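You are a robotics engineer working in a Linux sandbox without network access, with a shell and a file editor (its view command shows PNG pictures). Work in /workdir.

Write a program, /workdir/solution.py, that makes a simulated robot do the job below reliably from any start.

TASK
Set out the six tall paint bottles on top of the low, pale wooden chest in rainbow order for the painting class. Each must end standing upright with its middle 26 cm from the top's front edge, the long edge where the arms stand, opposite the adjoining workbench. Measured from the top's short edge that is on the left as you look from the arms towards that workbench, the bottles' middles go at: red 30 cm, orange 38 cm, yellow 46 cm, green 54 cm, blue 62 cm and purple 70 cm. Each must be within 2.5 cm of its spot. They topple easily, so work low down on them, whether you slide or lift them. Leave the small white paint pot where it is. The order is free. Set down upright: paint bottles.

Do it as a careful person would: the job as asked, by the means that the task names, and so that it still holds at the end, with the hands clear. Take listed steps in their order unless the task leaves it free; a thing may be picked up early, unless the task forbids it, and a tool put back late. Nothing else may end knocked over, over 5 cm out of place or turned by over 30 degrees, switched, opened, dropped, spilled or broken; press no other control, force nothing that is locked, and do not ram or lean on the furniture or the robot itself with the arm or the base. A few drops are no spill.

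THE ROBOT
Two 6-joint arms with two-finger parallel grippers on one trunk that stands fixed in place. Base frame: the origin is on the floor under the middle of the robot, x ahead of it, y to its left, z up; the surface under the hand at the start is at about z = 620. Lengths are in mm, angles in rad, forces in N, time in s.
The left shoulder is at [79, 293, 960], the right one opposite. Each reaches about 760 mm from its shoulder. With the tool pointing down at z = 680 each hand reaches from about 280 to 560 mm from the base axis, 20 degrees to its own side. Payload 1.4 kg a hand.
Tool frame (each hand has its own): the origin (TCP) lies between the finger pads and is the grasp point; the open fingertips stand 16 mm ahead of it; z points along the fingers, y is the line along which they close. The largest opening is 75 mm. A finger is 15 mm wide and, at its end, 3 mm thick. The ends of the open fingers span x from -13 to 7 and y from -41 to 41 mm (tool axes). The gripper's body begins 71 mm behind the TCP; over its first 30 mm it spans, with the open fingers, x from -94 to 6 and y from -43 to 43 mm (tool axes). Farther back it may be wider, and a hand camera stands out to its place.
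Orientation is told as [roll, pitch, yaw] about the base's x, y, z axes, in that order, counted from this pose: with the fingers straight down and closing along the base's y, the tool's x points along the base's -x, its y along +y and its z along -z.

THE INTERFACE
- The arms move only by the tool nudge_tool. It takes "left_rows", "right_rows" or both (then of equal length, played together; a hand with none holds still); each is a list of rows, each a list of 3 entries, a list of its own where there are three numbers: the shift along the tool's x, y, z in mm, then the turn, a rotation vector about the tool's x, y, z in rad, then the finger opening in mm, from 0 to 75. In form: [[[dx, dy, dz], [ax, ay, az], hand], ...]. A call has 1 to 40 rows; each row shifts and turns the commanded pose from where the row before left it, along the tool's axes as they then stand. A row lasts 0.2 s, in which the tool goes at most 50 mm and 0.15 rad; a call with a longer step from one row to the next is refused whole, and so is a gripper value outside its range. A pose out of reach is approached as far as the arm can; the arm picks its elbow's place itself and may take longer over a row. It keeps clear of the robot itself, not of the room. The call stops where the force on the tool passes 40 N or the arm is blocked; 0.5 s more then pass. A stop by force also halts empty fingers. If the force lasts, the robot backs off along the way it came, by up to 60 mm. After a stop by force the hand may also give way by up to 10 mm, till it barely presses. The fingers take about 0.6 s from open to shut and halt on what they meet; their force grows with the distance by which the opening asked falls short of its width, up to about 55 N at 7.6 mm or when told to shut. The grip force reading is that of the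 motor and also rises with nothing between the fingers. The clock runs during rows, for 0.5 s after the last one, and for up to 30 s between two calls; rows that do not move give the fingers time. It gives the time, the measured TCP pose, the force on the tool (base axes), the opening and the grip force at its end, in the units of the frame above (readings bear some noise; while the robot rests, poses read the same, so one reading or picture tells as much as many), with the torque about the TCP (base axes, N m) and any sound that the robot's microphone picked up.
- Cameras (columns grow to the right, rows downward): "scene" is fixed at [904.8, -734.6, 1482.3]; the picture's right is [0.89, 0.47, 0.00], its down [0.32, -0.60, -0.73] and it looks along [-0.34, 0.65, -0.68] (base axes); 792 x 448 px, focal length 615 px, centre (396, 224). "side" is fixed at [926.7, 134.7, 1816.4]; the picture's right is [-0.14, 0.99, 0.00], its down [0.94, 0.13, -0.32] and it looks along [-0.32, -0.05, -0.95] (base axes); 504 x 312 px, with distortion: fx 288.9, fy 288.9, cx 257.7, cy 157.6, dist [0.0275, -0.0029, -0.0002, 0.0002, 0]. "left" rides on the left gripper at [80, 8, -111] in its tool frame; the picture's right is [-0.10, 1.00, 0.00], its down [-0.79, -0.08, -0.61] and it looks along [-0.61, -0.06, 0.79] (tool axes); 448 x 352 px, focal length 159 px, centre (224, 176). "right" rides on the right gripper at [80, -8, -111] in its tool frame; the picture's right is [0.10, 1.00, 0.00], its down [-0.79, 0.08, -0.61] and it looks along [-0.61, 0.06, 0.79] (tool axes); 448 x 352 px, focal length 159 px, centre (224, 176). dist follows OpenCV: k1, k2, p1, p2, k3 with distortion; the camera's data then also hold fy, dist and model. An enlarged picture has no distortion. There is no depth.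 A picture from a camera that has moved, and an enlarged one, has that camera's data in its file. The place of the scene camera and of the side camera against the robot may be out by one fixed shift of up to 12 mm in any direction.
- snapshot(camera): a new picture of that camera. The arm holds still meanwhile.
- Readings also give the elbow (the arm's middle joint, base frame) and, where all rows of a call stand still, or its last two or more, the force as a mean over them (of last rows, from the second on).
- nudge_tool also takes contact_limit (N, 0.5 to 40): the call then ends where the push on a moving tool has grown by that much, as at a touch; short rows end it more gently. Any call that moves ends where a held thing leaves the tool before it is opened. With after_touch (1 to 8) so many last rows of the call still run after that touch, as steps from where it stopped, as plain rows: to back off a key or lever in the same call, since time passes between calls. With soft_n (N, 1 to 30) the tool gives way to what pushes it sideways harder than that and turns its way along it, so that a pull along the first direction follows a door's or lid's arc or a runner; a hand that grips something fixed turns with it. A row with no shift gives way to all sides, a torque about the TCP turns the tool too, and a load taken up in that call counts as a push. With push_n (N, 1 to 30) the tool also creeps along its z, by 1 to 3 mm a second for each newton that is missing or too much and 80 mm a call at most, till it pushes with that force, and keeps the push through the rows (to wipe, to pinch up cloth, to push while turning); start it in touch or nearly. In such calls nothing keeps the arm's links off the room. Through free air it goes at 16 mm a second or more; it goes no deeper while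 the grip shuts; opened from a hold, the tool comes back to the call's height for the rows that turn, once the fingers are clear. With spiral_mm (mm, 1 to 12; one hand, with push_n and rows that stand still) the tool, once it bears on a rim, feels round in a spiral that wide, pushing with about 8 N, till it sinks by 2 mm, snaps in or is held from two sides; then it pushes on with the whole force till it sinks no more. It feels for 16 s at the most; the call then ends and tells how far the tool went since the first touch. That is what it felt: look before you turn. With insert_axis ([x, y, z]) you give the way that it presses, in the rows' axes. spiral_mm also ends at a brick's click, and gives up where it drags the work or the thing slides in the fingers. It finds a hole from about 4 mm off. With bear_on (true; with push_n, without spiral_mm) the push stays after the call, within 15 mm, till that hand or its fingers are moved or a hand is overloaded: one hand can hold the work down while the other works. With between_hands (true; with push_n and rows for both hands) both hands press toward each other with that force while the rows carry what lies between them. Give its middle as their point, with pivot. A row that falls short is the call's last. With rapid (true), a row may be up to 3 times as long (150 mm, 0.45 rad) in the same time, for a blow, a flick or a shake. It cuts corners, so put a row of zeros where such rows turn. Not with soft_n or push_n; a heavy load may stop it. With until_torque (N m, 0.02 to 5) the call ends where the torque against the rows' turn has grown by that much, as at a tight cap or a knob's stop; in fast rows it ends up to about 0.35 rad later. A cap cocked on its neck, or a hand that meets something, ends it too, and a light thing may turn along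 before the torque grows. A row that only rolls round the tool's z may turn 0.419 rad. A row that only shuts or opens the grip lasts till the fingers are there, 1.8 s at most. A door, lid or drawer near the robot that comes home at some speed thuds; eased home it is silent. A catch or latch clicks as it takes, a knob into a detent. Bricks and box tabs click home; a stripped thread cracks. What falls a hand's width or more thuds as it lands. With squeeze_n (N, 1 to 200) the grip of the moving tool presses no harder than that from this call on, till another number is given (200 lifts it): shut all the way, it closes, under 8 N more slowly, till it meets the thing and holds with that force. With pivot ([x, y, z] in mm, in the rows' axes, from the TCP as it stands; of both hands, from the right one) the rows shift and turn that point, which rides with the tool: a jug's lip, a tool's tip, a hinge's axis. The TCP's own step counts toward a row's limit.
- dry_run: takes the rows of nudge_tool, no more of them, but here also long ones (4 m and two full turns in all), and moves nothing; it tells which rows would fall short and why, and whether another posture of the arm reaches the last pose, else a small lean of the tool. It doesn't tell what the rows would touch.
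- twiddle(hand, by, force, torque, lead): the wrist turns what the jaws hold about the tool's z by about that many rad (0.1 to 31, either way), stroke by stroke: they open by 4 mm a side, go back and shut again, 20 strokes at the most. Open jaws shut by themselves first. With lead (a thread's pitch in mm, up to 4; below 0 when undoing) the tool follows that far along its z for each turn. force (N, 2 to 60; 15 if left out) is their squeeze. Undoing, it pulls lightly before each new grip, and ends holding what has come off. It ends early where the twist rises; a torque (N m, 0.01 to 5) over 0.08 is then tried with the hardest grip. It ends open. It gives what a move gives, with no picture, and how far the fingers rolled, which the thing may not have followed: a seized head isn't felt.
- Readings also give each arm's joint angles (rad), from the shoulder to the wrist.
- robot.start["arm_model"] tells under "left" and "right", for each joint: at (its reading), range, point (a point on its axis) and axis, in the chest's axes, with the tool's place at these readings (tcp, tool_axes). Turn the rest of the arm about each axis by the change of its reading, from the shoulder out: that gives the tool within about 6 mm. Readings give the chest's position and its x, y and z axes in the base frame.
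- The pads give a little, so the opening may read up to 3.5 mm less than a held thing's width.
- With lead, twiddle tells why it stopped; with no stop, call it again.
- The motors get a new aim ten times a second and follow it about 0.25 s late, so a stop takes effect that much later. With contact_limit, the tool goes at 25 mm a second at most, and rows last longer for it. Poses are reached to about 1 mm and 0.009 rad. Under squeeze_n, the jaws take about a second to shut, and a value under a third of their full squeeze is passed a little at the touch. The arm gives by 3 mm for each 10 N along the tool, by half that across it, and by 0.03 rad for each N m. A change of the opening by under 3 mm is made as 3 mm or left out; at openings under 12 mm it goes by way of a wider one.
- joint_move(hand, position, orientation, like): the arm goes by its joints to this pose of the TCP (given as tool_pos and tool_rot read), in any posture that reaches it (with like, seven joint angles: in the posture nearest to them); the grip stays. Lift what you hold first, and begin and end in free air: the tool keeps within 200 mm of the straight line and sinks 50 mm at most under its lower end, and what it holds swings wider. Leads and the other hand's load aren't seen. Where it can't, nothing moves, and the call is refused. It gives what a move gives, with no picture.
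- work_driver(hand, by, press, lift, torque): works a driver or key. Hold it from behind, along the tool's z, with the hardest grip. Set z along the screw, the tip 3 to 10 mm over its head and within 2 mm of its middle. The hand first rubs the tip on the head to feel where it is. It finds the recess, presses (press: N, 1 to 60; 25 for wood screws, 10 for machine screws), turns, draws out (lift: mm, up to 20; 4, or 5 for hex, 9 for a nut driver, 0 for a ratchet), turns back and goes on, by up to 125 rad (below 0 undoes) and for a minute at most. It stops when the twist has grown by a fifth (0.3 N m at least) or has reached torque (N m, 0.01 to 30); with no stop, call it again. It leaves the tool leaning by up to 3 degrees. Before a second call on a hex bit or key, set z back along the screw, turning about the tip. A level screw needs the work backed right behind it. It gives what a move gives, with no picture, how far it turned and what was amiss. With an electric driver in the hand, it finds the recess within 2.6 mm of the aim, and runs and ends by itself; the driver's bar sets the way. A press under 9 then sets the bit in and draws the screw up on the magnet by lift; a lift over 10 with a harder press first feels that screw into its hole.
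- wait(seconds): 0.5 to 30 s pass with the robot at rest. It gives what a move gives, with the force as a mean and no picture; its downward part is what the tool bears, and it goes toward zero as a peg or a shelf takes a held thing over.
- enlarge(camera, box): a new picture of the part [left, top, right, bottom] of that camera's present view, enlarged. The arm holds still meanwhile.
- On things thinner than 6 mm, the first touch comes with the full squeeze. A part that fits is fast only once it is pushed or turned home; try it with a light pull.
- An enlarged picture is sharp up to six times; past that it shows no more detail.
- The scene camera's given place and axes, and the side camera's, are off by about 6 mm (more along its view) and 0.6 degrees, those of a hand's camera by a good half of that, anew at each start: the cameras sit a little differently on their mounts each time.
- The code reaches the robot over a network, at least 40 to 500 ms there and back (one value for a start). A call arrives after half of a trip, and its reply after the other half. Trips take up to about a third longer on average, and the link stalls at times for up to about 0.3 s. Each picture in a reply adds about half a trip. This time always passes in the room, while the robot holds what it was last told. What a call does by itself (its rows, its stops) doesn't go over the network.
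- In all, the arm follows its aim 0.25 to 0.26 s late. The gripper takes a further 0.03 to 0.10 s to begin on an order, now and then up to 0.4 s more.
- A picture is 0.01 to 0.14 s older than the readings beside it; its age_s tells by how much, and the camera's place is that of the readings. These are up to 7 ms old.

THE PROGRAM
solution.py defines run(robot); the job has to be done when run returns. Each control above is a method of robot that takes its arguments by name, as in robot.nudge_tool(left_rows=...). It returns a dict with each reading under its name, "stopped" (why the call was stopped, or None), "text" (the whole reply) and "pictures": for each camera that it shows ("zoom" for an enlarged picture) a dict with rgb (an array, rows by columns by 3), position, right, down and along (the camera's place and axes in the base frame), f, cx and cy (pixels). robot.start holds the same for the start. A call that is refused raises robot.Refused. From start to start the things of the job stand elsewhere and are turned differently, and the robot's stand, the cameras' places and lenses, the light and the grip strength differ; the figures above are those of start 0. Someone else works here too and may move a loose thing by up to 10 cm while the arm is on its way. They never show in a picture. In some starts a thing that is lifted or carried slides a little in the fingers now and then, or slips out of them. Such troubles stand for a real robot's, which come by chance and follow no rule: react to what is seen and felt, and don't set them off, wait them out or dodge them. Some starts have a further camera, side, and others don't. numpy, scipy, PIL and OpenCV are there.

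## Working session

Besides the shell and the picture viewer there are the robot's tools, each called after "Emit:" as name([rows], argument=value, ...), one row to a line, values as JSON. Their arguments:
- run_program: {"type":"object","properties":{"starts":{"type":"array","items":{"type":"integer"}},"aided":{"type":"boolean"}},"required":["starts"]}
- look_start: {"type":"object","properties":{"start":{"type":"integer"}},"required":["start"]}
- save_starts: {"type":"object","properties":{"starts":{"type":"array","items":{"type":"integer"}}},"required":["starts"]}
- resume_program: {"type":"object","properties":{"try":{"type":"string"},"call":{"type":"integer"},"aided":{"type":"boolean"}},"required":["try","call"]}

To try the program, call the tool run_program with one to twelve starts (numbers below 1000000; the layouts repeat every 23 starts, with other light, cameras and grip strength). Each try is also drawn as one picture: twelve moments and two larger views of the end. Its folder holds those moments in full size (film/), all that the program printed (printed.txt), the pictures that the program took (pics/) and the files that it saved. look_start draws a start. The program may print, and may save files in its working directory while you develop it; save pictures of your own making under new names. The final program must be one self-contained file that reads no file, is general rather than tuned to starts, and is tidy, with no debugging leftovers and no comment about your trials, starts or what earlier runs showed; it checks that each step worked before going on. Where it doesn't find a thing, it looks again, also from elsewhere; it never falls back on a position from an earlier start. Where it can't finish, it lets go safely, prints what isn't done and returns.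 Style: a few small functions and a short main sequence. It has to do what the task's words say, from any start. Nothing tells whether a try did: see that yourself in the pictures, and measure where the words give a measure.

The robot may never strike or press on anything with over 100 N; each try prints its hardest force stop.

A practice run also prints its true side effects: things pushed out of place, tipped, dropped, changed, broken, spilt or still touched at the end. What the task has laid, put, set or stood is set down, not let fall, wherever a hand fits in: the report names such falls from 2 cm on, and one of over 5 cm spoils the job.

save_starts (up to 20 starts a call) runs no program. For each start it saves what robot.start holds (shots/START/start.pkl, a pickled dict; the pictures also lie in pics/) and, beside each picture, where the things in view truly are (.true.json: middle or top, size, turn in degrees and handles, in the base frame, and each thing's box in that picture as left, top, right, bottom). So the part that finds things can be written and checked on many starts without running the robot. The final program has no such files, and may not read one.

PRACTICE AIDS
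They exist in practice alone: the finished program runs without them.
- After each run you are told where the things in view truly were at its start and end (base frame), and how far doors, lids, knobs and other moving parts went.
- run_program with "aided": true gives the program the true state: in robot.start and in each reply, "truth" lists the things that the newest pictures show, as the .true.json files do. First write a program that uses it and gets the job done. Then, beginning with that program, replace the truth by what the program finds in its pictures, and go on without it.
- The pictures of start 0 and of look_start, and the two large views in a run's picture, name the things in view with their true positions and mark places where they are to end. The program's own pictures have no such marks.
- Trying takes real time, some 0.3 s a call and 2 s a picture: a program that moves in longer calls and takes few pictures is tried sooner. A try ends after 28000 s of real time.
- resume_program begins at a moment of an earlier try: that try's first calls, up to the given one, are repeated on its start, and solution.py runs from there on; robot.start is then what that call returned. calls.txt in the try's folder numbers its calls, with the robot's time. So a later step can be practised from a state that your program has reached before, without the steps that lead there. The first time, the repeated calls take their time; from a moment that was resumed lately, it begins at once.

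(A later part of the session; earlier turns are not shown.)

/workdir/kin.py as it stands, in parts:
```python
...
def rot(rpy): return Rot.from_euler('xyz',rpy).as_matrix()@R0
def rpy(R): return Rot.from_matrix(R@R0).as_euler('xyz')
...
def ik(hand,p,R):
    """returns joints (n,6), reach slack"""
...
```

View /workdir/m0.png

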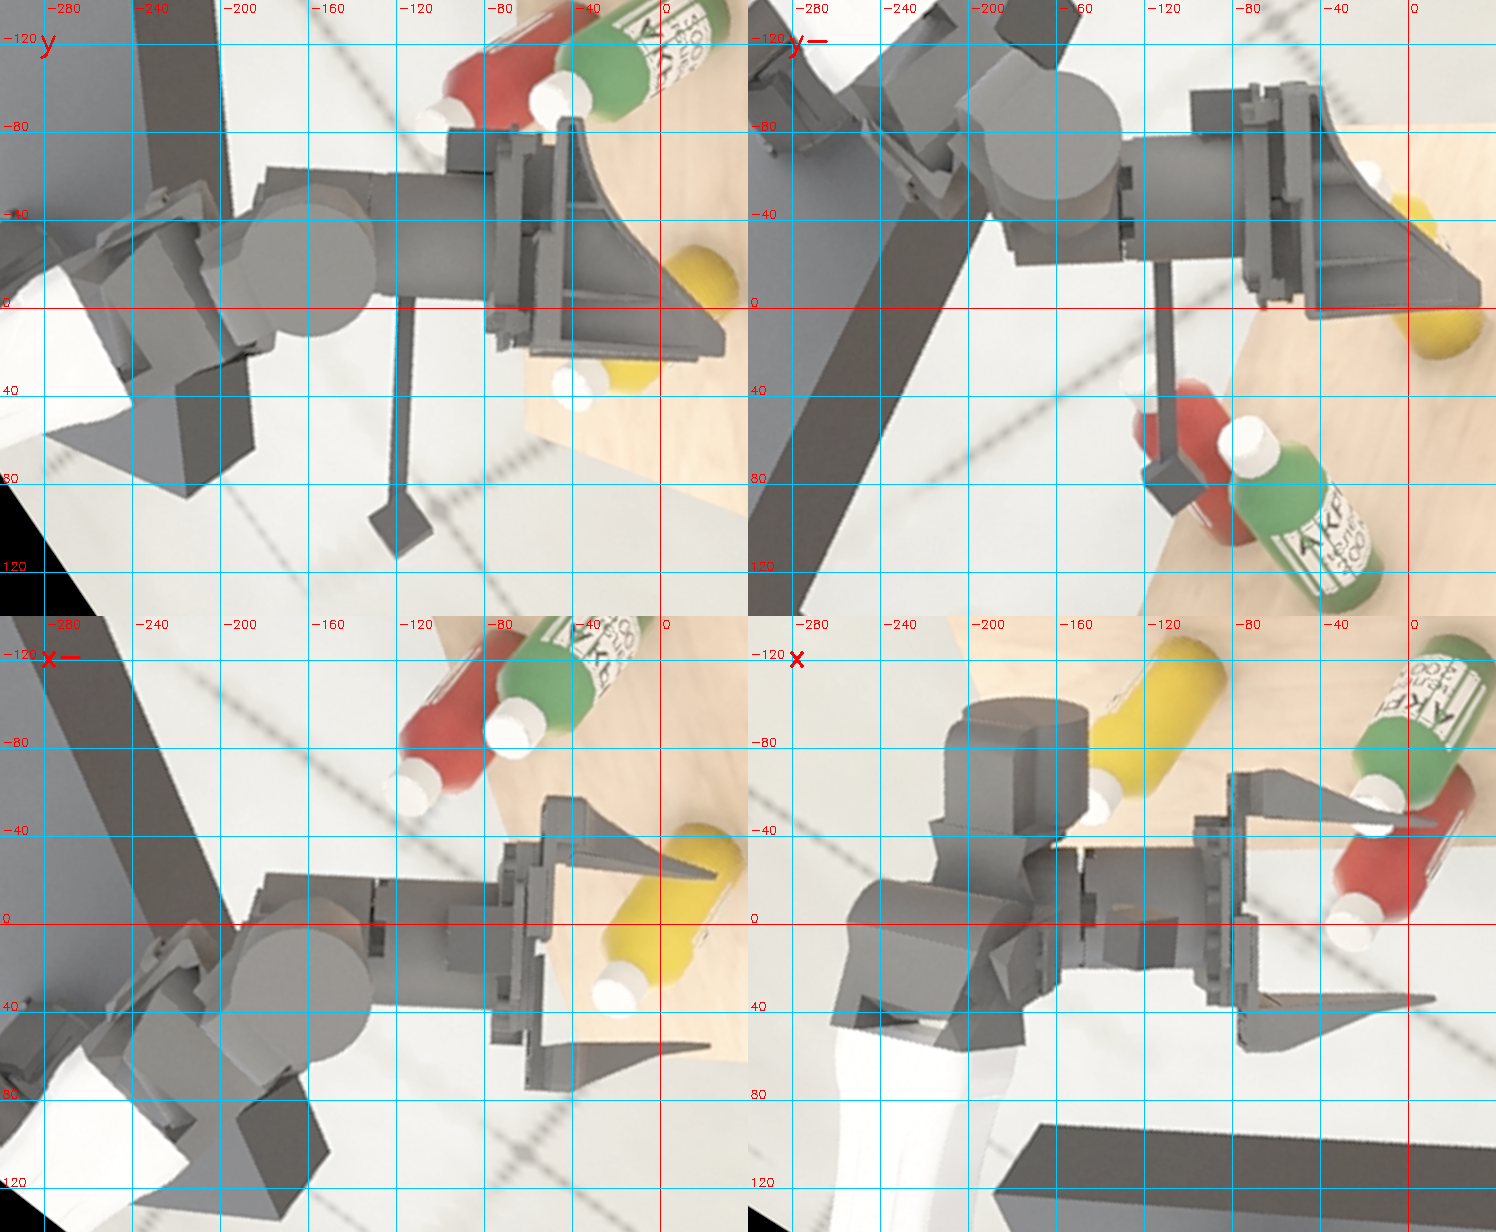

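```bash
cd /workdir; cat > tri.py <<'E'
import pickle,numpy as np
def ray(c,u,v):
    d=c['along']+c['right']*(u-c['cx'])/c['f']+c['down']*(v-c['cy'])/c['f'];return c['position'],d/np.linalg.norm(d)
def tri(rs):
    A=sum(np.eye(3)-np.outer(d,d) for o,d in rs);b=sum((np.eye(3)-np.outer(d,d))@o for o,d in rs);return np.linalg.solve(A,b)
C=lambda i:pickle.load(open(f'shots/{i}/start.pkl','rb'))['pictures']['scene']
# beam right end, front top corner
print(tri([ray(C(0),27,243),ray(C(8),229,570-448),ray(C(14),187,650-448),ray(C(12),103,205)]))
print(tri([ray(C(0),41,275),ray(C(8),236,594-448),ray(C(14),191,673-448),ray(C(12),110,233)]))
print(tri([ray(C(14),149,604-448),ray(C(12),26,160),ray(C(8),243,525-448)]))
E
python3 tri.py
cat > reach.py <<'E'
from kin import *
import matplotlib; matplotlib.use('Agg'); import matplotlib.pyplot as plt
LO=np.array([-2.58,-1.53,.04,-1.536,.035,-2.059]);HI=np.array([3.0,2.059,3.05,1.536,3.107,2.059])
xs=np.arange(240,800,10);ys=np.arange(-500,550,10);yaws=np.radians(np.arange(-180,180,10))
fig,ax=plt.subplots(2,3,figsize=(16,9))
for a,(pitch,h) in zip(ax.ravel(),[(-60,45),(-65,55),(-45,70),(30,42),(40,42),(0,86)]):
    X,Y,Z=np.meshgrid(xs,ys,yaws,indexing='ij')
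    R=np.stack([rot([0,np.radians(pitch),y]) for y in yaws])[None,None]
    P=np.stack([X,Y,0*X+620+h],-1)
    q,sl=ik('left',P,np.broadcast_to(R,X.shape+(3,3)))
    ok=(sl>2)&(q>LO+.05).all(-1)&(q<HI-.05).all(-1)
    m=a.imshow(ok.sum(-1)*10,extent=(ys[0],ys[-1],xs[-1],xs[0]),cmap='nipy_spectral',vmin=0,vmax=300);a.set_title(f'{pitch} {h}');a.grid()
plt.colorbar(m);plt.tight_layout();plt.savefig('m0.png',dpi=90)
E
python3 reach.py
```

```text
[ 150.15537133 -420.87175735  852.74775662]
[ 140.22062984 -420.29386003  788.73912141]
[ -45.81850633 -435.07594547  871.82454313]Traceback (most recent call last):
  File "/workdir/reach.py", line 2, in <module>
    import matplotlib; matplotlib.use('Agg'); import matplotlib.pyplot as plt
    ^^^^^^^^^^^^^^^^^
ModuleNotFoundError: No module named 'matplotlib'
```

```bash
cd /workdir; cat > reach.py <<'E'
from kin import *
import cv2
LO=np.array([-2.58,-1.53,.04,-1.536,.035,-2.059]);HI=np.array([3.0,2.059,3.05,1.536,3.107,2.059])
xs=np.arange(240,800,10);ys=np.arange(-500,550,10);yaws=np.radians(np.arange(-180,180,10))
ims=[]
for (pitch,h) in [(-60,45),(-65,55),(-45,70),(30,42),(40,42),(0,86)]:
    X,Y,Z=np.meshgrid(xs,ys,yaws,indexing='ij')
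    R=np.stack([rot([0,np.radians(pitch),y]) for y in yaws])[None,None]
    P=np.stack([X,Y,0*X+620+h],-1)
    q,sl=ik('left',P,np.broadcast_to(R,X.shape+(3,3)))
    ok=(sl>2)&(q>LO+.05).all(-1)&(q<HI-.05).all(-1)
    im=np.full((56*7,105*7,3),255,'u1')
    for i in range(1,56,5):
        for j in range(0,105,5):
            c=np.array([j*7+17,i*7+10])
            cv2.circle(im,c,1,(0,0,0),-1)
            for k in np.nonzero(ok[i,j])[0]:
                s=1 if pitch>0 else -1
                cv2.line(im,c,(c+16*s*np.array([np.sin(yaws[k]),np.cos(yaws[k])])).astype(int),(200,0,0),1)
        cv2.putText(im,str(xs[i]),(0,i*7+10),0,.35,(0,0,255))
    for j in range(0,105,10):cv2.putText(im,str(ys[j]),(j*7+7,388),0,.35,(0,0,255))
    cv2.putText(im,f'{pitch} {h}',(30,370),0,.6,(0,100,0),2)
    ims.append(im)
cv2.imwrite('m0.png',np.vstack([np.hstack(ims[i:i+2]) for i in range(0,len(ims),2)]))
E
python3 reach.py
```

```text
(no output)
```

View /workdir/m0.png

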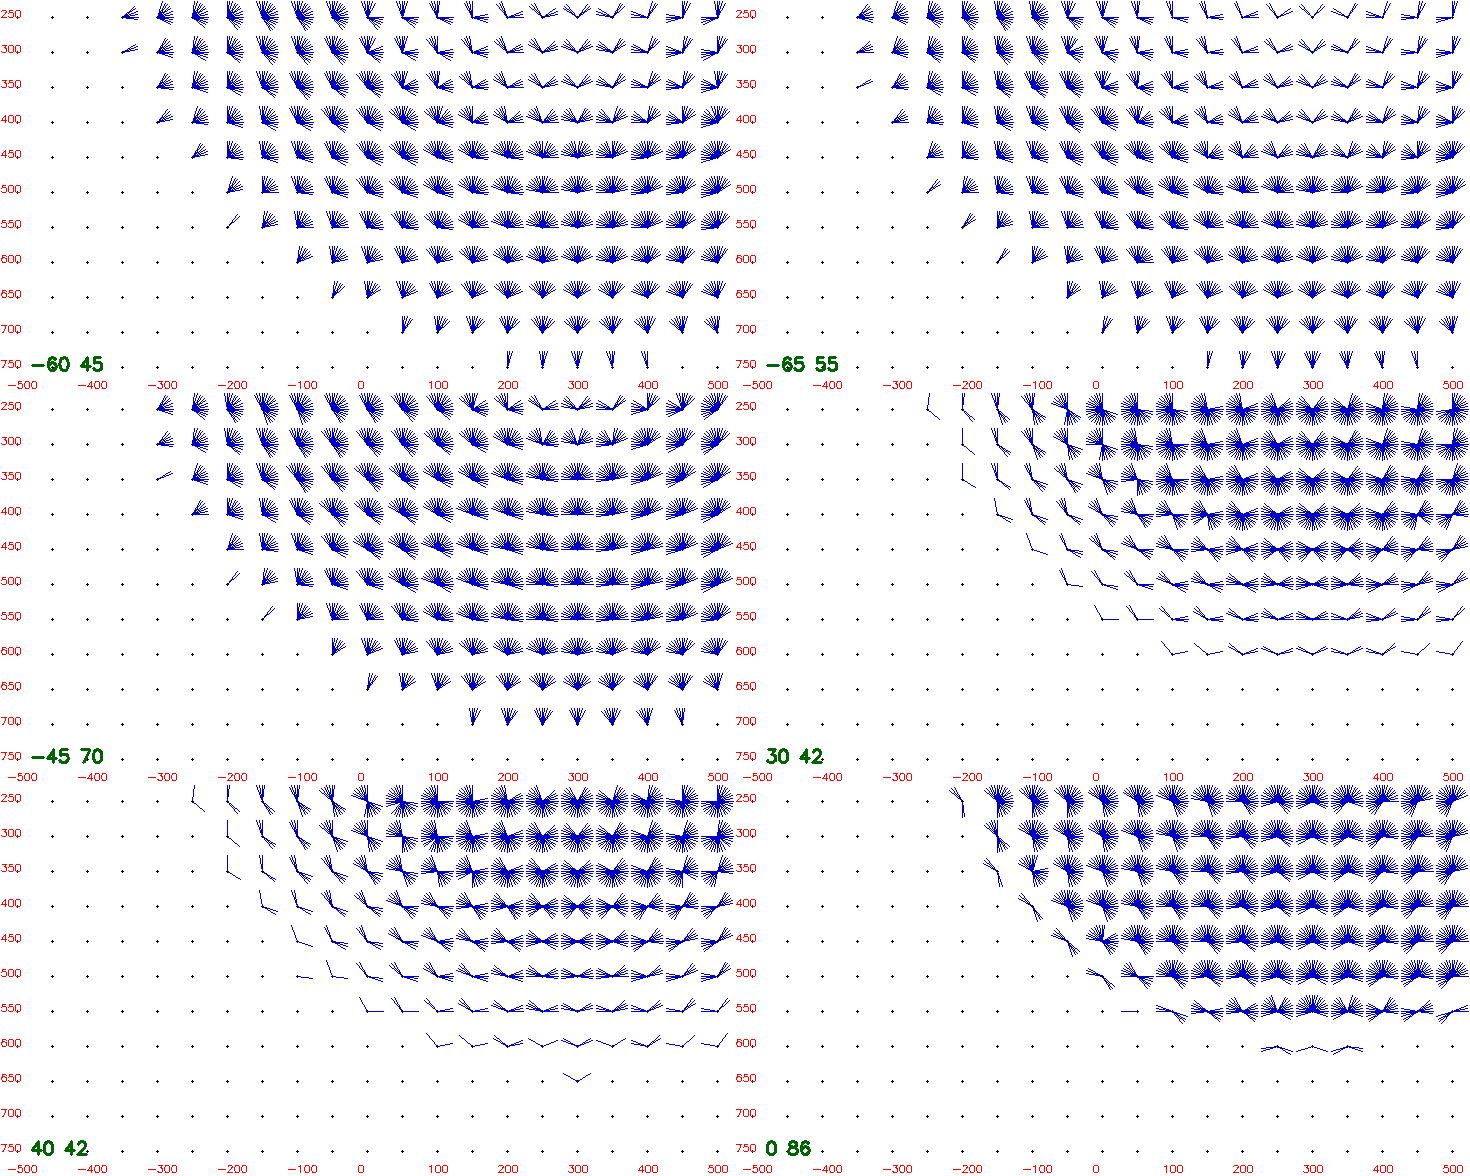

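```bash
cd /workdir; cat kin.py > solution.py; cat >> solution.py <<'E'
import pickle
def show(tag,r,h):
    print(tag,r['t'],r[h+'_tool_pos'],r[h+'_tool_rot'],'F',r[h+'_contact_force'],'w',r[h+'_grip_width'],r[h+'_grip_force'],r['stopped'],list(r.get('pictures',{})))
def run(robot):
    h='left';S={'r':robot.start};shots=[]
    def go(tag,p,pitch,yaw,w,step=20,**kw):
        r=S['r'];p0=np.array(r[h+'_tool_pos']);Ra=rot(r[h+'_tool_rot']);Rb=rot([0,np.radians(pitch),np.radians(yaw)])
        rv=Rot.from_matrix(Ra.T@Rb).as_rotvec();n=int(max(1,np.ceil(np.linalg.norm(p-p0)/step),np.ceil(np.linalg.norm(rv)/.1)))
        rows=[[((Ra@Rot.from_rotvec(rv*i/n).as_matrix()).T@(p-p0)/n).tolist(),(rv/n).tolist(),w] for i in range(n)]
        S['r']=robot.nudge_tool(**{h+'_rows':rows},**kw);show(tag,S['r'],h)
    def snap(tag,c=h):
        r=robot.snapshot(camera=c);shots.append((tag,r['pictures'][c],r.get('truth')))
    S['r']=robot.joint_move(hand='right',position=[300,-430,980],orientation=[0,-.5,.7]);show('jm',S['r'],'right');snap('rpark','right')
    S['r']=robot.joint_move(hand='left',position=[300,430,980],orientation=[0,-.5,-.7]);show('jm',S['r'],'left');snap('lpark')
    yaw=-60;d=np.array([np.cos(np.radians(yaw)),np.sin(np.radians(yaw)),0]);b=np.array([390,242,620.])-6*d
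    S['r']=robot.joint_move(hand=h,position=(b+[0,0,260]).tolist(),orientation=[0,np.radians(-63),np.radians(yaw)]);show('jm',S['r'],h);snap('high')
    go('hover',b+[0,0,205],-63,yaw,75);snap('hover')
    go('again',b+[0,0,205],-63,yaw,75)
    go('mid',b+[0,0,165],-63,yaw,75);snap('mid')
    go('low',b+[0,0,50],-63,yaw,75,contact_limit=8);snap('low');print(S['r']['text'])
    go('again',b+[0,0,50],-63,yaw,75)
    S['r']=robot.nudge_tool(left_rows=[[[0,0,0],[0,0,0],0]]*2,squeeze_n=20);show('shut',S['r'],h);snap('shut');snap('shut','scene')
    go('lift',b+[0,0,58],-63,yaw,0);snap('lift')
    g=np.array([500,80,620.])-6*d
    go('carry',g+[0,0,58],-63,yaw,0,step=12);snap('carry')
    go('down',g+[0,0,44],-63,yaw,0,step=2,contact_limit=5);print(S['r']['text'])
    S['r']=robot.nudge_tool(left_rows=[[[0,0,0],[0,0,0],64]]*2);show('open',S['r'],h);snap('open')
    go('up',np.array(S['r'][h+'_tool_pos'])+[0,0,210],-63,yaw,64);snap('up')
    pickle.dump(shots,open('shots.pkl','wb'))
E
```

```text
(no output)
```

Emit:
run_program(starts=[0], aided=true)

```text
start 0: the program ran to its end; ended at 41 s after 26 calls; force stops 0; side effects: none; picture: runs/005_start0/film.png
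truly, at the start (base frame, mm): paint bottle middle [363.0, 83.0, 691.0], turned -101.0 degrees; plan chest top top [600.0, 40.0, 620.0], turned -90.0 degrees; paint bottle middle [670.0, 234.0, 691.0], turned -79.0 degrees; paint bottle middle [390.0, 242.0, 691.0], turned -165.0 degrees; paint bottle middle [324.0, -25.0, 691.0], turned 161.0 degrees; paint bottle middle [471.0, -192.0, 691.0], turned -146.0 degrees; paint bottle middle [592.0, -20.0, 691.0], turned -151.0 degrees; top plan chest drawer middle [531.0, 40.0, 532.0], slid to 0.0 (shut 0.0, open 613.0)
truly, at the end (base frame, mm): paint bottle middle [363.0, 83.0, 691.0], turned -101.0 degrees; plan chest top top [600.0, 40.0, 620.0], turned -90.0 degrees; paint bottle middle [670.0, 234.0, 691.0], turned -79.0 degrees; paint bottle middle [498.0, 91.0, 691.0], turned -165.0 degrees; paint bottle middle [324.0, -25.0, 691.0], turned 161.0 degrees; paint bottle middle [471.0, -192.0, 691.0], turned -146.0 degrees; paint bottle middle [592.0, -20.0, 691.0], turned -151.0 degrees; top plan chest drawer middle [531.0, 40.0, 532.0], slid to 0.0 (shut 0.0, open 613.0); paint pot middle [780.0, 95.0, 646.0], turned 180.0 degrees
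truly, parts that move: top plan chest drawer slides from 0 (shut) to 613 (open) mm: 0 at the start, 0 to 0 on the way, 0 at the end; second plan chest drawer slides from 0 (shut) to 613 (open) mm: 0 at the start, 0 to 0 on the way, 0 at the end; third plan chest drawer slides from 0 (shut) to 613 (open) mm: 0 at the start, 0 to 0 on the way, 0 at the end; fourth plan chest drawer slides from 0 (shut) to 613 (open) mm: 0 at the start, 0 to 0 on the way, 0 at the end
s: [383.4, 245.1, 670.8]
left_tool_rot: [-0.016, -1.099, -1.035]
left_contact_force: [-1.3, 0.9, 3.4]
left_torque: [0.03, 0.07, -0.07]
left_grip_width: 74.9
left_grip_force: 0.1
left_joint angles: [-0.215, 1.007, 0.0, 2.431, -0.826, 0.555, -0.958]
left_elbow: [298.0, 352.0, 1101.0]
right_tool_pos: [302.5, -432.3, 979.6]
right_tool_rot: [-0.005, -0.495, 0.705]
right_contact_force: [2.2, -1.3, 0.5]
right_torque: [-0.03, -0.01, -0.04]
right_grip_width: 74.9
right_grip_force: 0.0
right_joint angles: [-0.642, -0.068, 0.0, 1.892, 1.192, 1.091, -1.314]
right_elbow: [62.0, -301.0, 1223.2]
left joints allow a turn about the tool's z of: [1.047, -3.142]
chest position: [0.1, -0.1, 959.9]
chest axes: [[1.0, 0.0, 0.0], [0.0, 1.0, 0.0], [0.0, 0.0, 1.0]]
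again 20.4 [388.3, 247.1, 670.3] [0.005, -1.101, -1.052] F [-0.8, 0.7, 3.3] w 74.9 0.0 None []
shut 24.1 [388.0, 247.0, 668.8] [-0.005, -1.106, -1.045] F [-0.7, -2.0, 1.0] w 50.3 16.3 None []
lift 27.1 [379.6, 248.0, 670.7] [-0.054, -1.073, -0.991] F [-0.9, -0.2, -5.0] w 49.5 16.5 None []
carry 32.1 [493.1, 90.2, 678.6] [0.0, -1.078, -1.044] F [-1.9, 1.6, 0.2] w 49.5 16.0 None []
down 34.7 [493.9, 90.7, 671.0] [-0.01, -1.075, -1.032] F [1.9, -0.6, -2.4] w 49.5 16.1 stopped in row 5 (left hand): the force on the tool changed by as much as was asked; the commanded pose now lies on the row's line, as far along as the tool got []
t: 34.7
left_tool_pos: [493.9, 90.7, 671.0]
left_tool_rot: [-0.01, -1.075, -1.032]
left_contact_force: [1.9, -0.6, -2.4]
left_torque: [0.0, 0.09, 0.08]
left_grip_width: 49.5
left_grip_force: 16.1
left_joint angles: [0.265, 1.115, 0.0, 1.991, -0.887, 0.906, -0.433]
left_elbow: [308.0, 232.9, 1075.9]
right_tool_pos: [302.7, -432.2, 979.6]
right_tool_rot: [-0.005, -0.495, 0.705]
right_contact_force: [-0.1, 0.9, 0.1]
right_torque: [-0.04, -0.01, -0.02]
right_grip_width: 74.9
right_grip_force: 0.0
right_joint angles: [-0.641, -0.068, 0.0, 1.892, 1.192, 1.091, -1.314]
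right_elbow: [62.0, -301.0, 1223.2]
left joints allow a turn about the tool's z of: [1.571, -2.443]
chest position: [0.1, -0.1, 959.9]
chest axes: [[1.0, 0.0, 0.0], [0.0, 1.0, 0.0], [0.0, 0.0, 1.0]]
stopped in row 5 (left hand): the force on the tool changed by as much as was asked; the commanded pose now lies on the row's line, as far along as the tool got
open 36.2 [493.5, 90.6, 670.6] [-0.012, -1.075, -1.03] F [2.1, -0.1, -2.3] w 63.6 0.2 None []
up 40.1 [491.2, 90.9, 874.8] [0.002, -1.091, -1.047] F [-1.1, 0.4, -0.1] w 63.6 0.0 None []
```

```bash
cd /workdir; grep -vE "^(left_|right_|chest|t:|left j)" runs/005_start0/printed.txt; python3 - <<'E'
import pickle,cv2,numpy as np
S=pickle.load(open('runs/005_start0/shots.pkl','rb'))
ims=[]
for t,c,tr in S:
    im=cv2.resize(c['rgb'],(448,352)) if c['rgb'].shape[1]==448 else c['rgb'][:352,150:598].copy()
    cv2.putText(im,t,(5,25),0,.8,(255,0,0),2);ims.append(im)
while len(ims)%4:ims.append(ims[0]*0)
cv2.imwrite('m0.png',np.vstack([np.hstack(ims[i:i+4]) for i in range(0,len(ims),4)])[:,:,::-1])
E
```

```text
jm 1.7 [302.5, -432.4, 979.6] [-0.005, -0.496, 0.704] F [4.3, -2.9, 2.0] w 74.9 0.0 None []
jm 4.1 [302.1, 432.4, 978.5] [0.002, -0.49, -0.695] F [0.8, -1.0, -0.9] w 74.9 0.1 None []
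jm 6.3 [391.3, 249.3, 884.6] [0.05, -1.098, -1.091] F [-0.2, 2.1, 3.6] w 74.9 0.0 None []
hover 8.5 [382.9, 247.6, 822.1] [-0.031, -1.096, -1.019] F [2.1, -0.2, 0.9] w 74.9 0.1 None []
again 11.1 [386.4, 246.7, 823.5] [0.0, -1.105, -1.047] F [-0.8, 1.6, 1.8] w 74.9 0.0 None []
mid 12.4 [388.7, 245.7, 785.8] [-0.003, -1.101, -1.046] F [-0.1, 0.9, -0.7] w 74.9 0.1 None []
low 18.6 [383.4, 245.1, 670.8] [-0.016, -1.099, -1.035] F [-1.3, 0.9, 3.4] w 74.9 0.1 None []
again 20.4 [388.3, 247.1, 670.3] [0.005, -1.101, -1.052] F [-0.8, 0.7, 3.3] w 74.9 0.0 None []
shut 24.1 [388.0, 247.0, 668.8] [-0.005, -1.106, -1.045] F [-0.7, -2.0, 1.0] w 50.3 16.3 None []
lift 27.1 [379.6, 248.0, 670.7] [-0.054, -1.073, -0.991] F [-0.9, -0.2, -5.0] w 49.5 16.5 None []
carry 32.1 [493.1, 90.2, 678.6] [0.0, -1.078, -1.044] F [-1.9, 1.6, 0.2] w 49.5 16.0 None []
down 34.7 [493.9, 90.7, 671.0] [-0.01, -1.075, -1.032] F [1.9, -0.6, -2.4] w 49.5 16.1 stopped in row 5 (left hand): the force on the tool changed by as much as was asked; the commanded pose now lies on the row's line, as far along as the tool got []
stopped in row 5 (left hand): the force on the tool changed by as much as was asked; the commanded pose now lies on the row's line, as far along as the tool got
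open 36.2 [493.5, 90.6, 670.6] [-0.012, -1.075, -1.03] F [2.1, -0.1, -2.3] w 63.6 0.2 None []
up 40.1 [491.2, 90.9, 874.8] [0.002, -1.091, -1.047] F [-1.1, 0.4, -0.1] w 63.6 0.0 None []
```

View /workdir/m0.png

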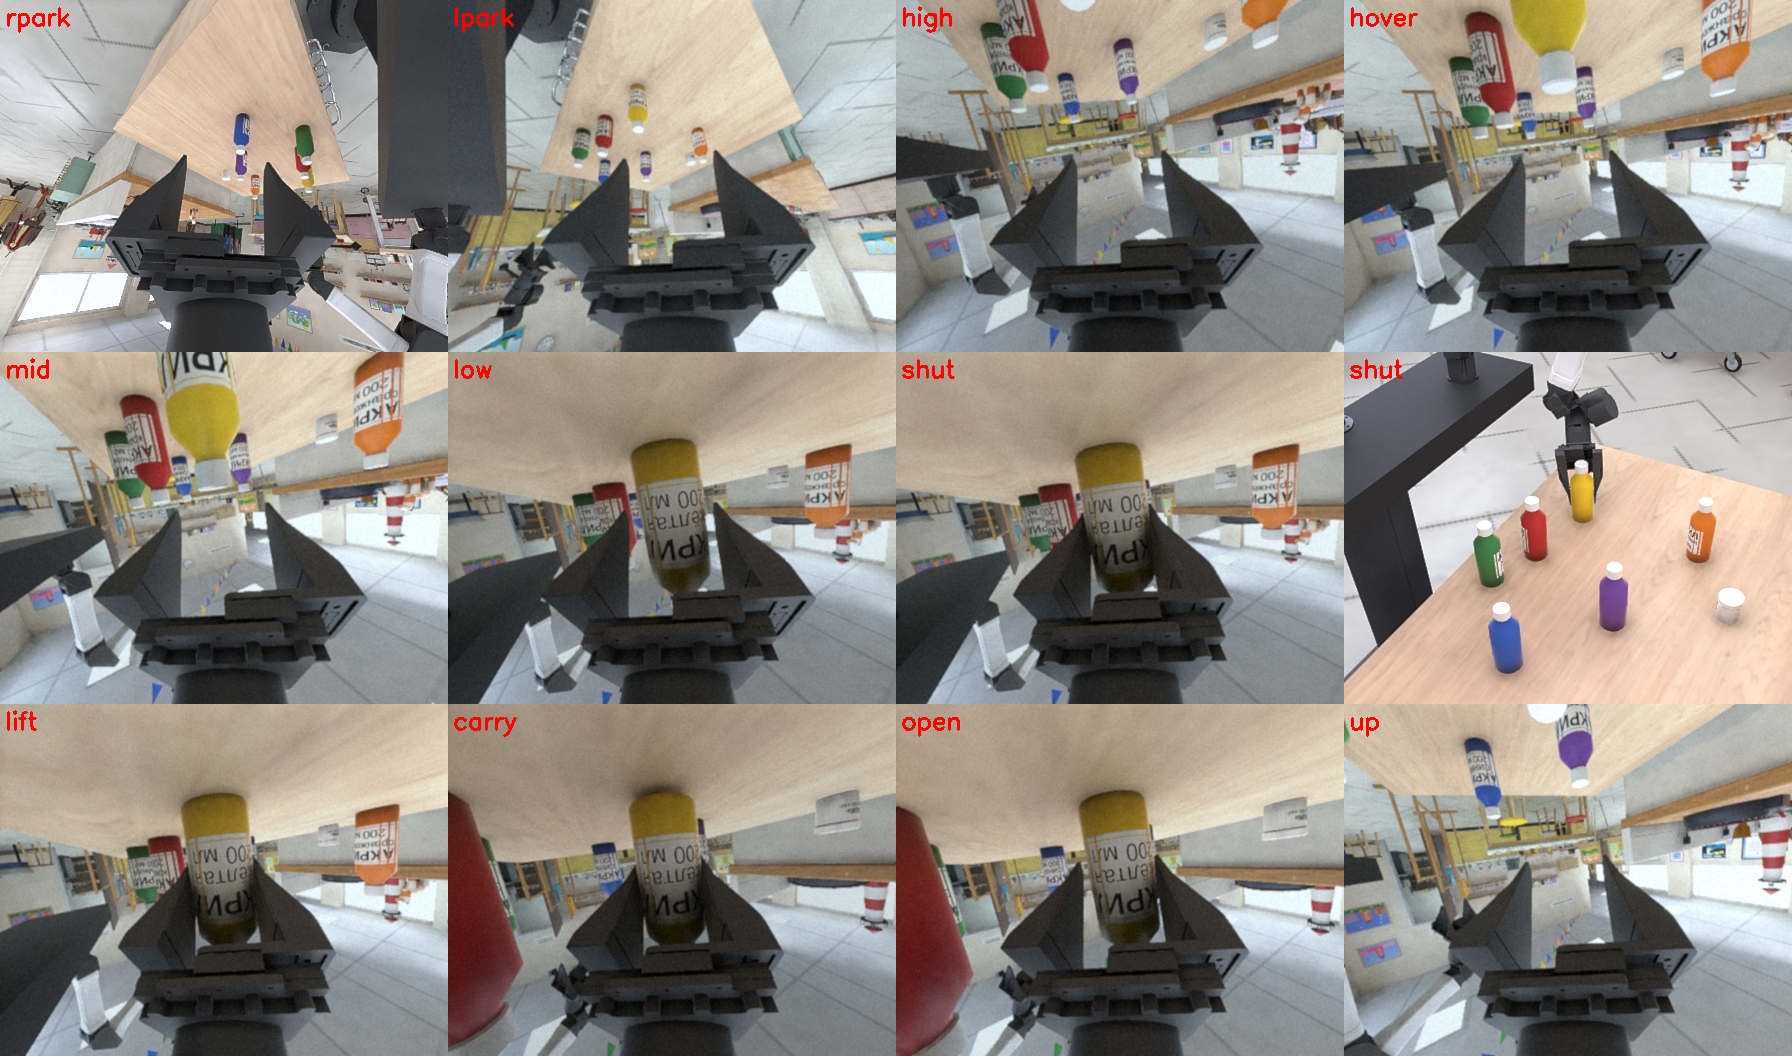

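```bash
cd /workdir; cat kin.py > solution.py; cat >> solution.py <<'E'
import pickle
np.set_printoptions(precision=1,suppress=True)
def run(robot):
    h='left';S={'r':robot.start};shots=[]
    def show(tag,r):
        p=np.array(r[h+'_tool_pos']);R=rot(r[h+'_tool_rot'])
        print(tag,r['t'],'err',p-S['p'],1000*Rot.from_matrix(R@S['R'].T).as_rotvec(),'F',r[h+'_contact_force'],'w',r[h+'_grip_width'],r[h+'_grip_force'],(r['stopped'] or '')[:30])
    def go(tag,p,pitch,yaw,w,step=20,rest=0,**kw):
        p0=S['p'];Ra=S['R'];Rb=rot([0,np.radians(pitch),np.radians(yaw)])
        rv=Rot.from_matrix(Ra.T@Rb).as_rotvec();n=int(max(1,np.ceil(np.linalg.norm(p-p0)/step),np.ceil(np.linalg.norm(rv)/.06)))
        rows=[[((Ra@Rot.from_rotvec(rv*i/n).as_matrix()).T@(p-p0)/n).tolist(),(rv/n).tolist(),w] for i in range(n)]+[[[0,0,0],[0,0,0],w]]*rest
        S['p'],S['R']=p,Rb
        S['r']=robot.nudge_tool(**{h+'_rows':rows},**kw);show(tag,S['r'])
    def snap(tag,c=h):
        r=robot.snapshot(camera=c);shots.append((tag,r['pictures'][c],r.get('truth')))
        if r.get('truth'):
            T=r['truth'];T=T['things'] if isinstance(T,dict) else T
            for t in T:
                if t['name']=='paint bottle' and np.hypot(*(np.array(t['centre'])-S['p'])[:2])<40:print('     bottle',t['centre'],t['tilt'],t['foot_top_z'],'rel cmd',np.array(t['centre'])-S['p'],'rel tcp',np.array(t['centre'])-S['r'][h+'_tool_pos'])
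    def wait(tag):
        S['r']=robot.wait(seconds=1);show(tag,S['r'])
    robot.joint_move(hand='right',position=[300,-430,980],orientation=[0,-.5,.7])
    for b,yaw,g,yaw2,sq in [([390,242],-60,[500,80],-45,20),([670,234],-10,[500,180],-60,40)]:
        D=lambda yaw:np.array([np.cos(np.radians(yaw)),np.sin(np.radians(yaw)),0]);b=np.array([*b,620.])-4*D(yaw)
        S['p'],S['R']=b+[0,0,260],rot([0,np.radians(-63),np.radians(yaw)])
        S['r']=robot.joint_move(hand=h,position=S['p'].tolist(),orientation=rpy(S['R']).tolist());show('jm',S['r']);wait('w');wait('w')
        print(robot.dry_run(left_rows=[[[0,0,10],[0,0,0],75],[[0,0,400],[0,0,0],75]])['text'])
        go('hover',b+[0,0,190],-63,yaw,75);wait('w');snap('hover')
        go('mid',b+[0,0,130],-63,yaw,75);snap('mid')
        go('low',b+[0,0,50],-63,yaw,75,contact_limit=8);snap('low');wait('w')
        S['r']=robot.nudge_tool(left_rows=[[[0,0,0],[0,0,0],0]]*2,squeeze_n=sq);show('shut',S['r']);snap('shut')
        go('lift',b+[0,0,60],-63,yaw,0,step=4);snap('lift');wait('w');wait('w');snap('lift2')
        g=np.array([*g,620.])-4*D(yaw2)
        go('carry',(g+b)/2+[0,0,60],-63,(yaw+yaw2)/2,0,step=12);snap('carry')
        go('carry',g+[0,0,60],-63,yaw2,0,step=12);snap('carry');wait('w');wait('w')
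        go('down',g+[0,0,50],-63,yaw2,0,step=3);snap('down');wait('w')
        S['r']=robot.nudge_tool(left_rows=[[[0,0,0],[0,0,0],64]]*2);show('open',S['r']);snap('open');wait('w')
        go('up',g+[0,0,120],-63,yaw2,64);snap('up')
        go('up',g+[0,0,260],-63,yaw2,75);snap('up')
    pickle.dump(shots,open('shots.pkl','wb'))
E
```

```text
(no output)
```

Emit:
run_program(starts=[23], aided=true)

```text
start 23: the program ran to its end; ended at 92 s after 71 calls; force stops 0; side effects: none; picture: runs/006_start23/film.png
truly, at the start (base frame, mm): paint bottle middle [363.0, 83.0, 691.0], turned -101.0 degrees; plan chest top top [600.0, 40.0, 620.0], turned -90.0 degrees; paint bottle middle [670.0, 234.0, 691.0], turned -79.0 degrees; paint bottle middle [390.0, 242.0, 691.0], turned -165.0 degrees; paint bottle middle [324.0, -25.0, 691.0], turned 161.0 degrees; paint bottle middle [471.0, -192.0, 691.0], turned -146.0 degrees; paint bottle middle [592.0, -20.0, 691.0], turned -151.0 degrees; top plan chest drawer middle [531.0, 40.0, 532.0], slid to 0.0 (shut 0.0, open 613.0)
truly, at the end (base frame, mm): paint bottle middle [363.0, 83.0, 691.0], turned -101.0 degrees; plan chest top top [600.0, 40.0, 620.0], turned -90.0 degrees; paint bottle middle [505.0, 180.0, 691.0], turned -130.0 degrees; paint bottle middle [499.0, 87.0, 691.0], turned -150.0 degrees; paint bottle middle [324.0, -25.0, 691.0], turned 161.0 degrees; paint bottle middle [471.0, -192.0, 691.0], turned -146.0 degrees; paint bottle middle [592.0, -20.0, 691.0], turned -151.0 degrees; top plan chest drawer middle [531.0, 40.0, 532.0], slid to 0.0 (shut 0.0, open 613.0); paint pot middle [780.0, 95.0, 646.0], turned 180.0 degrees
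truly, parts that move: top plan chest drawer slides from 0 (shut) to 613 (open) mm: 0 at the start, 0 to 0 on the way, 0 at the end; second plan chest drawer slides from 0 (shut) to 613 (open) mm: 0 at the start, 0 to 0 on the way, 0 at the end; third plan chest drawer slides from 0 (shut) to 613 (open) mm: 0 at the start, 0 to 0 on the way, 0 at the end
 -0.7 -119. ] rel tcp [   2.1   -2.2 -126.7]
mid 58.0 err [-1.4  1.6  1.5] [ 2.7  7.2 -2.8] F [-6.2, 0.9, 3.1] w 74.9 0.0 
     bottle [670.0, 234.0, 691.0] 0 [620.0, 762.0] rel cmd [  3.9  -0.7 -59. ] rel tcp [  5.3  -2.3 -60.5]
low 62.2 err [-1.3  1.5  2.7] [ 2.8  5.1 -1.9] F [-4.9, 0.3, 4.8] w 74.9 0.1 
     bottle [670.0, 234.0, 691.0] 0 [620.0, 762.0] rel cmd [ 3.9 -0.7 21. ] rel tcp [ 5.2 -2.2 18.3]
w 64.3 err [-1.3  1.7  2.9] [ 2.8  5.1 -1.9] F [-3.7, -0.3, 3.3] w 74.9 0.0 
shut 66.2 err [0.2 0.8 4.5] [-1.2  0.8 -2.1] F [-2.3, -0.4, 2.8] w 49.8 35.3 
     bottle [670.0, 234.0, 691.0] 0 [620.0, 762.0] rel cmd [ 3.9 -0.7 21. ] rel tcp [ 3.7 -1.5 16.5]
lift 67.9 err [ 0.3  0.5 -4.7] [-2.  -1.1 -3. ] F [6.0, -0.4, -3.0] w 49.5 35.1 
     bottle [670.0, 234.0, 691.0] 1 [620.0, 763.0] rel cmd [ 3.9 -0.7 11. ] rel tcp [ 3.6 -1.2 15.7]
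w 69.9 err [ 0.3  0.5 -4.7] [-2.  -1.1 -3. ] F [4.0, -0.7, -3.1] w 49.5 35.0 
w 71.7 err [ 0.3  0.5 -4.7] [-2.  -1.1 -3. ] F [4.2, -1.4, -3.6] w 49.5 34.5 
     bottle [670.0, 234.0, 691.0] 1 [620.0, 763.0] rel cmd [ 3.9 -0.7 11. ] rel tcp [ 3.6 -1.2 15.7]
carry 74.3 err [ 0.7  0.8 -4.5] [-0.8  1.2 12.2] F [4.0, -0.2, -4.7] w 49.5 33.9 
     bottle [586.0, 205.0, 692.0] 1 [620.0, 763.0] rel cmd [ 4.  -4.1 12. ] rel tcp [ 3.3 -4.9 16.5]
carry 77.1 err [ 0.7  1.8 -3.7] [ 6.6  1.7 17.8] F [3.2, 0.3, -1.2] w 49.5 34.4 
     bottle [501.0, 178.0, 692.0] 2 [620.0, 764.0] rel cmd [ 3.  -5.5 12. ] rel tcp [ 2.3 -7.3 15.7]
w 79.3 err [ 0.2  1.4 -3.6] [ 4.9  0.7 15.8] F [2.4, -0.9, -3.1] w 49.5 34.0 
w 81.0 err [ 0.2  1.4 -3.6] [ 4.9  0.7 15.8] F [2.9, -1.3, -3.7] w 49.5 34.0 
down 82.5 err [0.1 0.3 5.6] [-0.8 -1.5 11. ] F [-2.3, 0.6, 5.0] w 49.5 33.8 
     bottle [502.0, 178.0, 692.0] 2 [620.0, 764.0] rel cmd [ 4.  -5.5 22. ] rel tcp [ 3.9 -5.8 16.4]
w 84.6 err [0.2 0.3 5.6] [-0.8 -1.5 11. ] F [-2.3, 0.6, 4.7] w 49.5 33.8 
open 85.9 err [2.  0.4 6.8] [-1.6 -8.2  8.7] F [-3.3, -0.5, 3.9] w 64.4 0.1 
     bottle [505.0, 180.0, 691.0] 0 [620.0, 762.0] rel cmd [ 7.  -3.5 21. ] rel tcp [ 5.  -3.9 14.2]
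w 88.0 err [2.  0.4 6.8] [-1.6 -8.2  8.7] F [-2.2, 1.3, 4.8] w 64.4 0.0 
up 89.5 err [ 1.5  1.  -4.2] [0.7 2.  9.5] F [4.7, -0.6, -4.7] w 64.4 0.1 
     bottle [505.0, 180.0, 691.0] 0 [620.0, 762.0] rel cmd [  7.   -3.5 -49. ] rel tcp [  5.5  -4.5 -44.8]
up 92.0 err [-2.3  0.7 -5.6] [ 3.4 14.9  4.9] F [0.0, 0.1, -3.0] w 74.9 0.1 
     bottle [505.0, 180.0, 691.0] 0 [620.0, 762.0] rel cmd [   7.    -3.5 -189. ] rel tcp [   9.3   -4.2 -183.4]
```

```bash
cd /workdir; cat runs/006_start23/printed.txt
```

```text
jm 3.0 err [ 0.7  0.6 -2.6] [4.4 9.5 5.6] F [3.5, 1.5, -2.4] w 74.9 0.1 
w 4.8 err [ 0.9  0.6 -1.6] [5.8 7.1 6. ] F [3.0, 1.3, -0.6] w 74.9 0.1 
w 6.5 err [ 0.9  0.6 -1.6] [5.8 7.1 6. ] F [2.6, 1.6, -1.1] w 74.9 0.1 
every row is in reach
hover 8.2 err [2.  0.7 1.5] [ 5.8 -3.  -0.1] F [1.3, 0.5, 5.0] w 74.9 0.0 
w 9.9 err [2.2 1.1 1.2] [ 6.2 -3.8  1.7] F [0.2, 0.4, 2.0] w 74.9 0.0 
     bottle [390.0, 242.0, 691.0] 0 [620.0, 762.0] rel cmd [   2.    -3.5 -119. ] rel tcp [  -0.2   -4.6 -120.2]
mid 11.6 err [-1.1  1.  -1.1] [3.4 7.3 3.3] F [-1.9, -1.7, 2.7] w 74.9 0.0 
     bottle [390.0, 242.0, 691.0] 0 [620.0, 762.0] rel cmd [  2.   -3.5 -59. ] rel tcp [  3.1  -4.5 -57.9]
low 15.9 err [0.6 1.6 0.6] [4.4 3.6 1.4] F [-0.4, -0.1, 2.8] w 74.9 0.0 
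     bottle [390.0, 242.0, 691.0] 0 [620.0, 762.0] rel cmd [ 2.  -3.5 21. ] rel tcp [ 1.4 -5.1 20.4]
w 17.9 err [0.7 1.6 0.6] [4.4 3.6 1.4] F [-1.0, -0.2, 2.8] w 74.9 0.0 
shut 20.8 err [ 0.3  0.9 -0.2] [-0.9  4.7  1.3] F [0.2, 0.5, 2.4] w 50.2 16.5 
     bottle [391.0, 242.0, 691.0] 1 [620.0, 763.0] rel cmd [ 3.  -3.5 21. ] rel tcp [ 2.7 -4.4 21.2]
lift 23.0 err [-6.9  0.5 -8. ] [ 4.8 35.1  6.9] F [0.7, -0.2, 0.1] w 49.2 16.3 
     bottle [383.0, 242.0, 692.0] 2 [620.0, 764.0] rel cmd [-5.  -3.5 12. ] rel tcp [ 1.9 -4.  20. ]
w 25.0 err [-6.9  0.5 -8. ] [ 4.8 35.1  6.9] F [1.1, 0.4, -0.9] w 49.2 16.2 
w 26.8 err [-6.9  0.5 -8. ] [ 4.8 35.1  6.9] F [-0.4, 0.6, -0.3] w 49.2 16.0 
     bottle [383.0, 242.0, 692.0] 2 [620.0, 764.0] rel cmd [-5.  -3.5 12. ] rel tcp [ 1.9 -4.  20. ]
carry 29.6 err [-10.3   3.   -8.8] [12.6 48.7  5.7] F [-0.2, 0.4, 1.2] w 49.2 16.2 
     bottle [435.0, 165.0, 692.0] 2 [620.0, 764.0] rel cmd [-7.6  0.9 12. ] rel tcp [ 2.7 -2.1 20.8]
carry 33.0 err [-8.7  4.7 -8.5] [13.3 35.3  1.1] F [-1.7, 1.5, 1.6] w 49.2 16.0 
     bottle [491.0, 87.0, 692.0] 2 [620.0, 764.0] rel cmd [-6.2  4.2 12. ] rel tcp [ 2.5 -0.5 20.5]
w 35.1 err [-8.7  4.7 -8.5] [13.3 35.3  1.1] F [-1.5, 2.1, 0.8] w 49.2 16.7 
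w 36.8 err [-8.7  4.7 -8.5] [13.3 35.3  1.1] F [-2.0, 2.0, 2.2] w 49.2 16.2 
down 38.3 err [-3.   1.3  1. ] [ 1.2 13.6  2.5] F [-2.5, 1.4, 3.9] w 49.2 16.0 
     bottle [496.0, 84.0, 692.0] 2 [620.0, 764.0] rel cmd [-1.2  1.2 22. ] rel tcp [ 1.8 -0.1 21. ]
w 40.4 err [-3.   1.3  1. ] [ 1.2 13.6  2.5] F [-1.9, 1.1, 4.3] w 49.2 16.6 
open 41.7 err [-1.   0.8  1.8] [-1.3  9.1  0.2] F [-1.1, 1.7, 3.3] w 64.0 0.0 
     bottle [499.0, 87.0, 691.0] 0 [620.0, 762.0] rel cmd [ 1.8  4.2 21. ] rel tcp [ 2.8  3.4 19.2]
w 43.7 err [-1.   0.8  1.8] [-1.3  9.1  0.2] F [-2.1, 1.0, 3.9] w 64.0 0.0 
up 45.3 err [ 1.2  0.7 -3.9] [-3.3  1.2  1.2] F [2.4, -1.1, -3.1] w 64.0 0.0 
     bottle [499.0, 87.0, 691.0] 0 [620.0, 762.0] rel cmd [  1.8   4.2 -49. ] rel tcp [  0.6   3.5 -45.1]
up 47.7 err [-2.5  2.7 -7.9] [ 0.4 11.6  2.3] F [1.4, 0.7, -3.5] w 74.9 0.1 
     bottle [499.0, 87.0, 691.0] 0 [620.0, 762.0] rel cmd [   1.8    4.2 -189. ] rel tcp [   4.3    1.5 -181.1]
jm 49.4 err [-1.4 -0.4  4.3] [ 0.7 -8.7 -6. ] F [-9.4, 0.5, 1.8] w 74.9 0.1 
w 51.1 err [-1.   0.6  4.2] [ 1.6 -8.9 -4.2] F [-6.1, 0.6, 0.5] w 74.9 0.0 
w 52.8 err [-1.   0.6  4.2] [ 1.6 -8.9 -4.2] F [-5.9, 1.4, 0.1] w 74.9 0.0 
left hand would fall short: row 2 (row 2: the arm is stretched; short by 275.0 mm and 0.0 rad; no clear posture reaches the last pose from here)
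hover 54.6 err [1.8 1.5 7.6] [ 1.6 -8.9 -2.2] F [1.0, -0.9, 2.0] w 74.9 0.1 
w 56.3 err [1.8 1.5 7.7] [ 1.6 -8.9 -2.2] F [0.7, 0.4, 2.1] w 74.9 0.1 
     bottle [670.0, 234.0, 691.0] 0 [620.0, 762.0] rel cmd [   3.9   -0.7 -119. ] rel tcp [   2.1   -2.2 -126.7]
mid 58.0 err [-1.4  1.6  1.5] [ 2.7  7.2 -2.8] F [-6.2, 0.9, 3.1] w 74.9 0.0 
     bottle [670.0, 234.0, 691.0] 0 [620.0, 762.0] rel cmd [  3.9  -0.7 -59. ] rel tcp [  5.3  -2.3 -60.5]
low 62.2 err [-1.3  1.5  2.7] [ 2.8  5.1 -1.9] F [-4.9, 0.3, 4.8] w 74.9 0.1 
     bottle [670.0, 234.0, 691.0] 0 [620.0, 762.0] rel cmd [ 3.9 -0.7 21. ] rel tcp [ 5.2 -2.2 18.3]
w 64.3 err [-1.3  1.7  2.9] [ 2.8  5.1 -1.9] F [-3.7, -0.3, 3.3] w 74.9 0.0 
shut 66.2 err [0.2 0.8 4.5] [-1.2  0.8 -2.1] F [-2.3, -0.4, 2.8] w 49.8 35.3 
     bottle [670.0, 234.0, 691.0] 0 [620.0, 762.0] rel cmd [ 3.9 -0.7 21. ] rel tcp [ 3.7 -1.5 16.5]
lift 67.9 err [ 0.3  0.5 -4.7] [-2.  -1.1 -3. ] F [6.0, -0.4, -3.0] w 49.5 35.1 
     bottle [670.0, 234.0, 691.0] 1 [620.0, 763.0] rel cmd [ 3.9 -0.7 11. ] rel tcp [ 3.6 -1.2 15.7]
w 69.9 err [ 0.3  0.5 -4.7] [-2.  -1.1 -3. ] F [4.0, -0.7, -3.1] w 49.5 35.0 
w 71.7 err [ 0.3  0.5 -4.7] [-2.  -1.1 -3. ] F [4.2, -1.4, -3.6] w 49.5 34.5 
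     bottle [670.0, 234.0, 691.0] 1 [620.0, 763.0] rel cmd [ 3.9 -0.7 11. ] rel tcp [ 3.6 -1.2 15.7]
carry 74.3 err [ 0.7  0.8 -4.5] [-0.8  1.2 12.2] F [4.0, -0.2, -4.7] w 49.5 33.9 
     bottle [586.0, 205.0, 692.0] 1 [620.0, 763.0] rel cmd [ 4.  -4.1 12. ] rel tcp [ 3.3 -4.9 16.5]
carry 77.1 err [ 0.7  1.8 -3.7] [ 6.6  1.7 17.8] F [3.2, 0.3, -1.2] w 49.5 34.4 
     bottle [501.0, 178.0, 692.0] 2 [620.0, 764.0] rel cmd [ 3.  -5.5 12. ] rel tcp [ 2.3 -7.3 15.7]
w 79.3 err [ 0.2  1.4 -3.6] [ 4.9  0.7 15.8] F [2.4, -0.9, -3.1] w 49.5 34.0 
w 81.0 err [ 0.2  1.4 -3.6] [ 4.9  0.7 15.8] F [2.9, -1.3, -3.7] w 49.5 34.0 
down 82.5 err [0.1 0.3 5.6] [-0.8 -1.5 11. ] F [-2.3, 0.6, 5.0] w 49.5 33.8 
     bottle [502.0, 178.0, 692.0] 2 [620.0, 764.0] rel cmd [ 4.  -5.5 22. ] rel tcp [ 3.9 -5.8 16.4]
w 84.6 err [0.2 0.3 5.6] [-0.8 -1.5 11. ] F [-2.3, 0.6, 4.7] w 49.5 33.8 
open 85.9 err [2.  0.4 6.8] [-1.6 -8.2  8.7] F [-3.3, -0.5, 3.9] w 64.4 0.1 
     bottle [505.0, 180.0, 691.0] 0 [620.0, 762.0] rel cmd [ 7.  -3.5 21. ] rel tcp [ 5.  -3.9 14.2]
w 88.0 err [2.  0.4 6.8] [-1.6 -8.2  8.7] F [-2.2, 1.3, 4.8] w 64.4 0.0 
up 89.5 err [ 1.5  1.  -4.2] [0.7 2.  9.5] F [4.7, -0.6, -4.7] w 64.4 0.1 
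     bottle [505.0, 180.0, 691.0] 0 [620.0, 762.0] rel cmd [  7.   -3.5 -49. ] rel tcp [  5.5  -4.5 -44.8]
up 92.0 err [-2.3  0.7 -5.6] [ 3.4 14.9  4.9] F [0.0, 0.1, -3.0] w 74.9 0.1 
     bottle [505.0, 180.0, 691.0] 0 [620.0, 762.0] rel cmd [   7.    -3.5 -189. ] rel tcp [   9.3   -4.2 -183.4]
```

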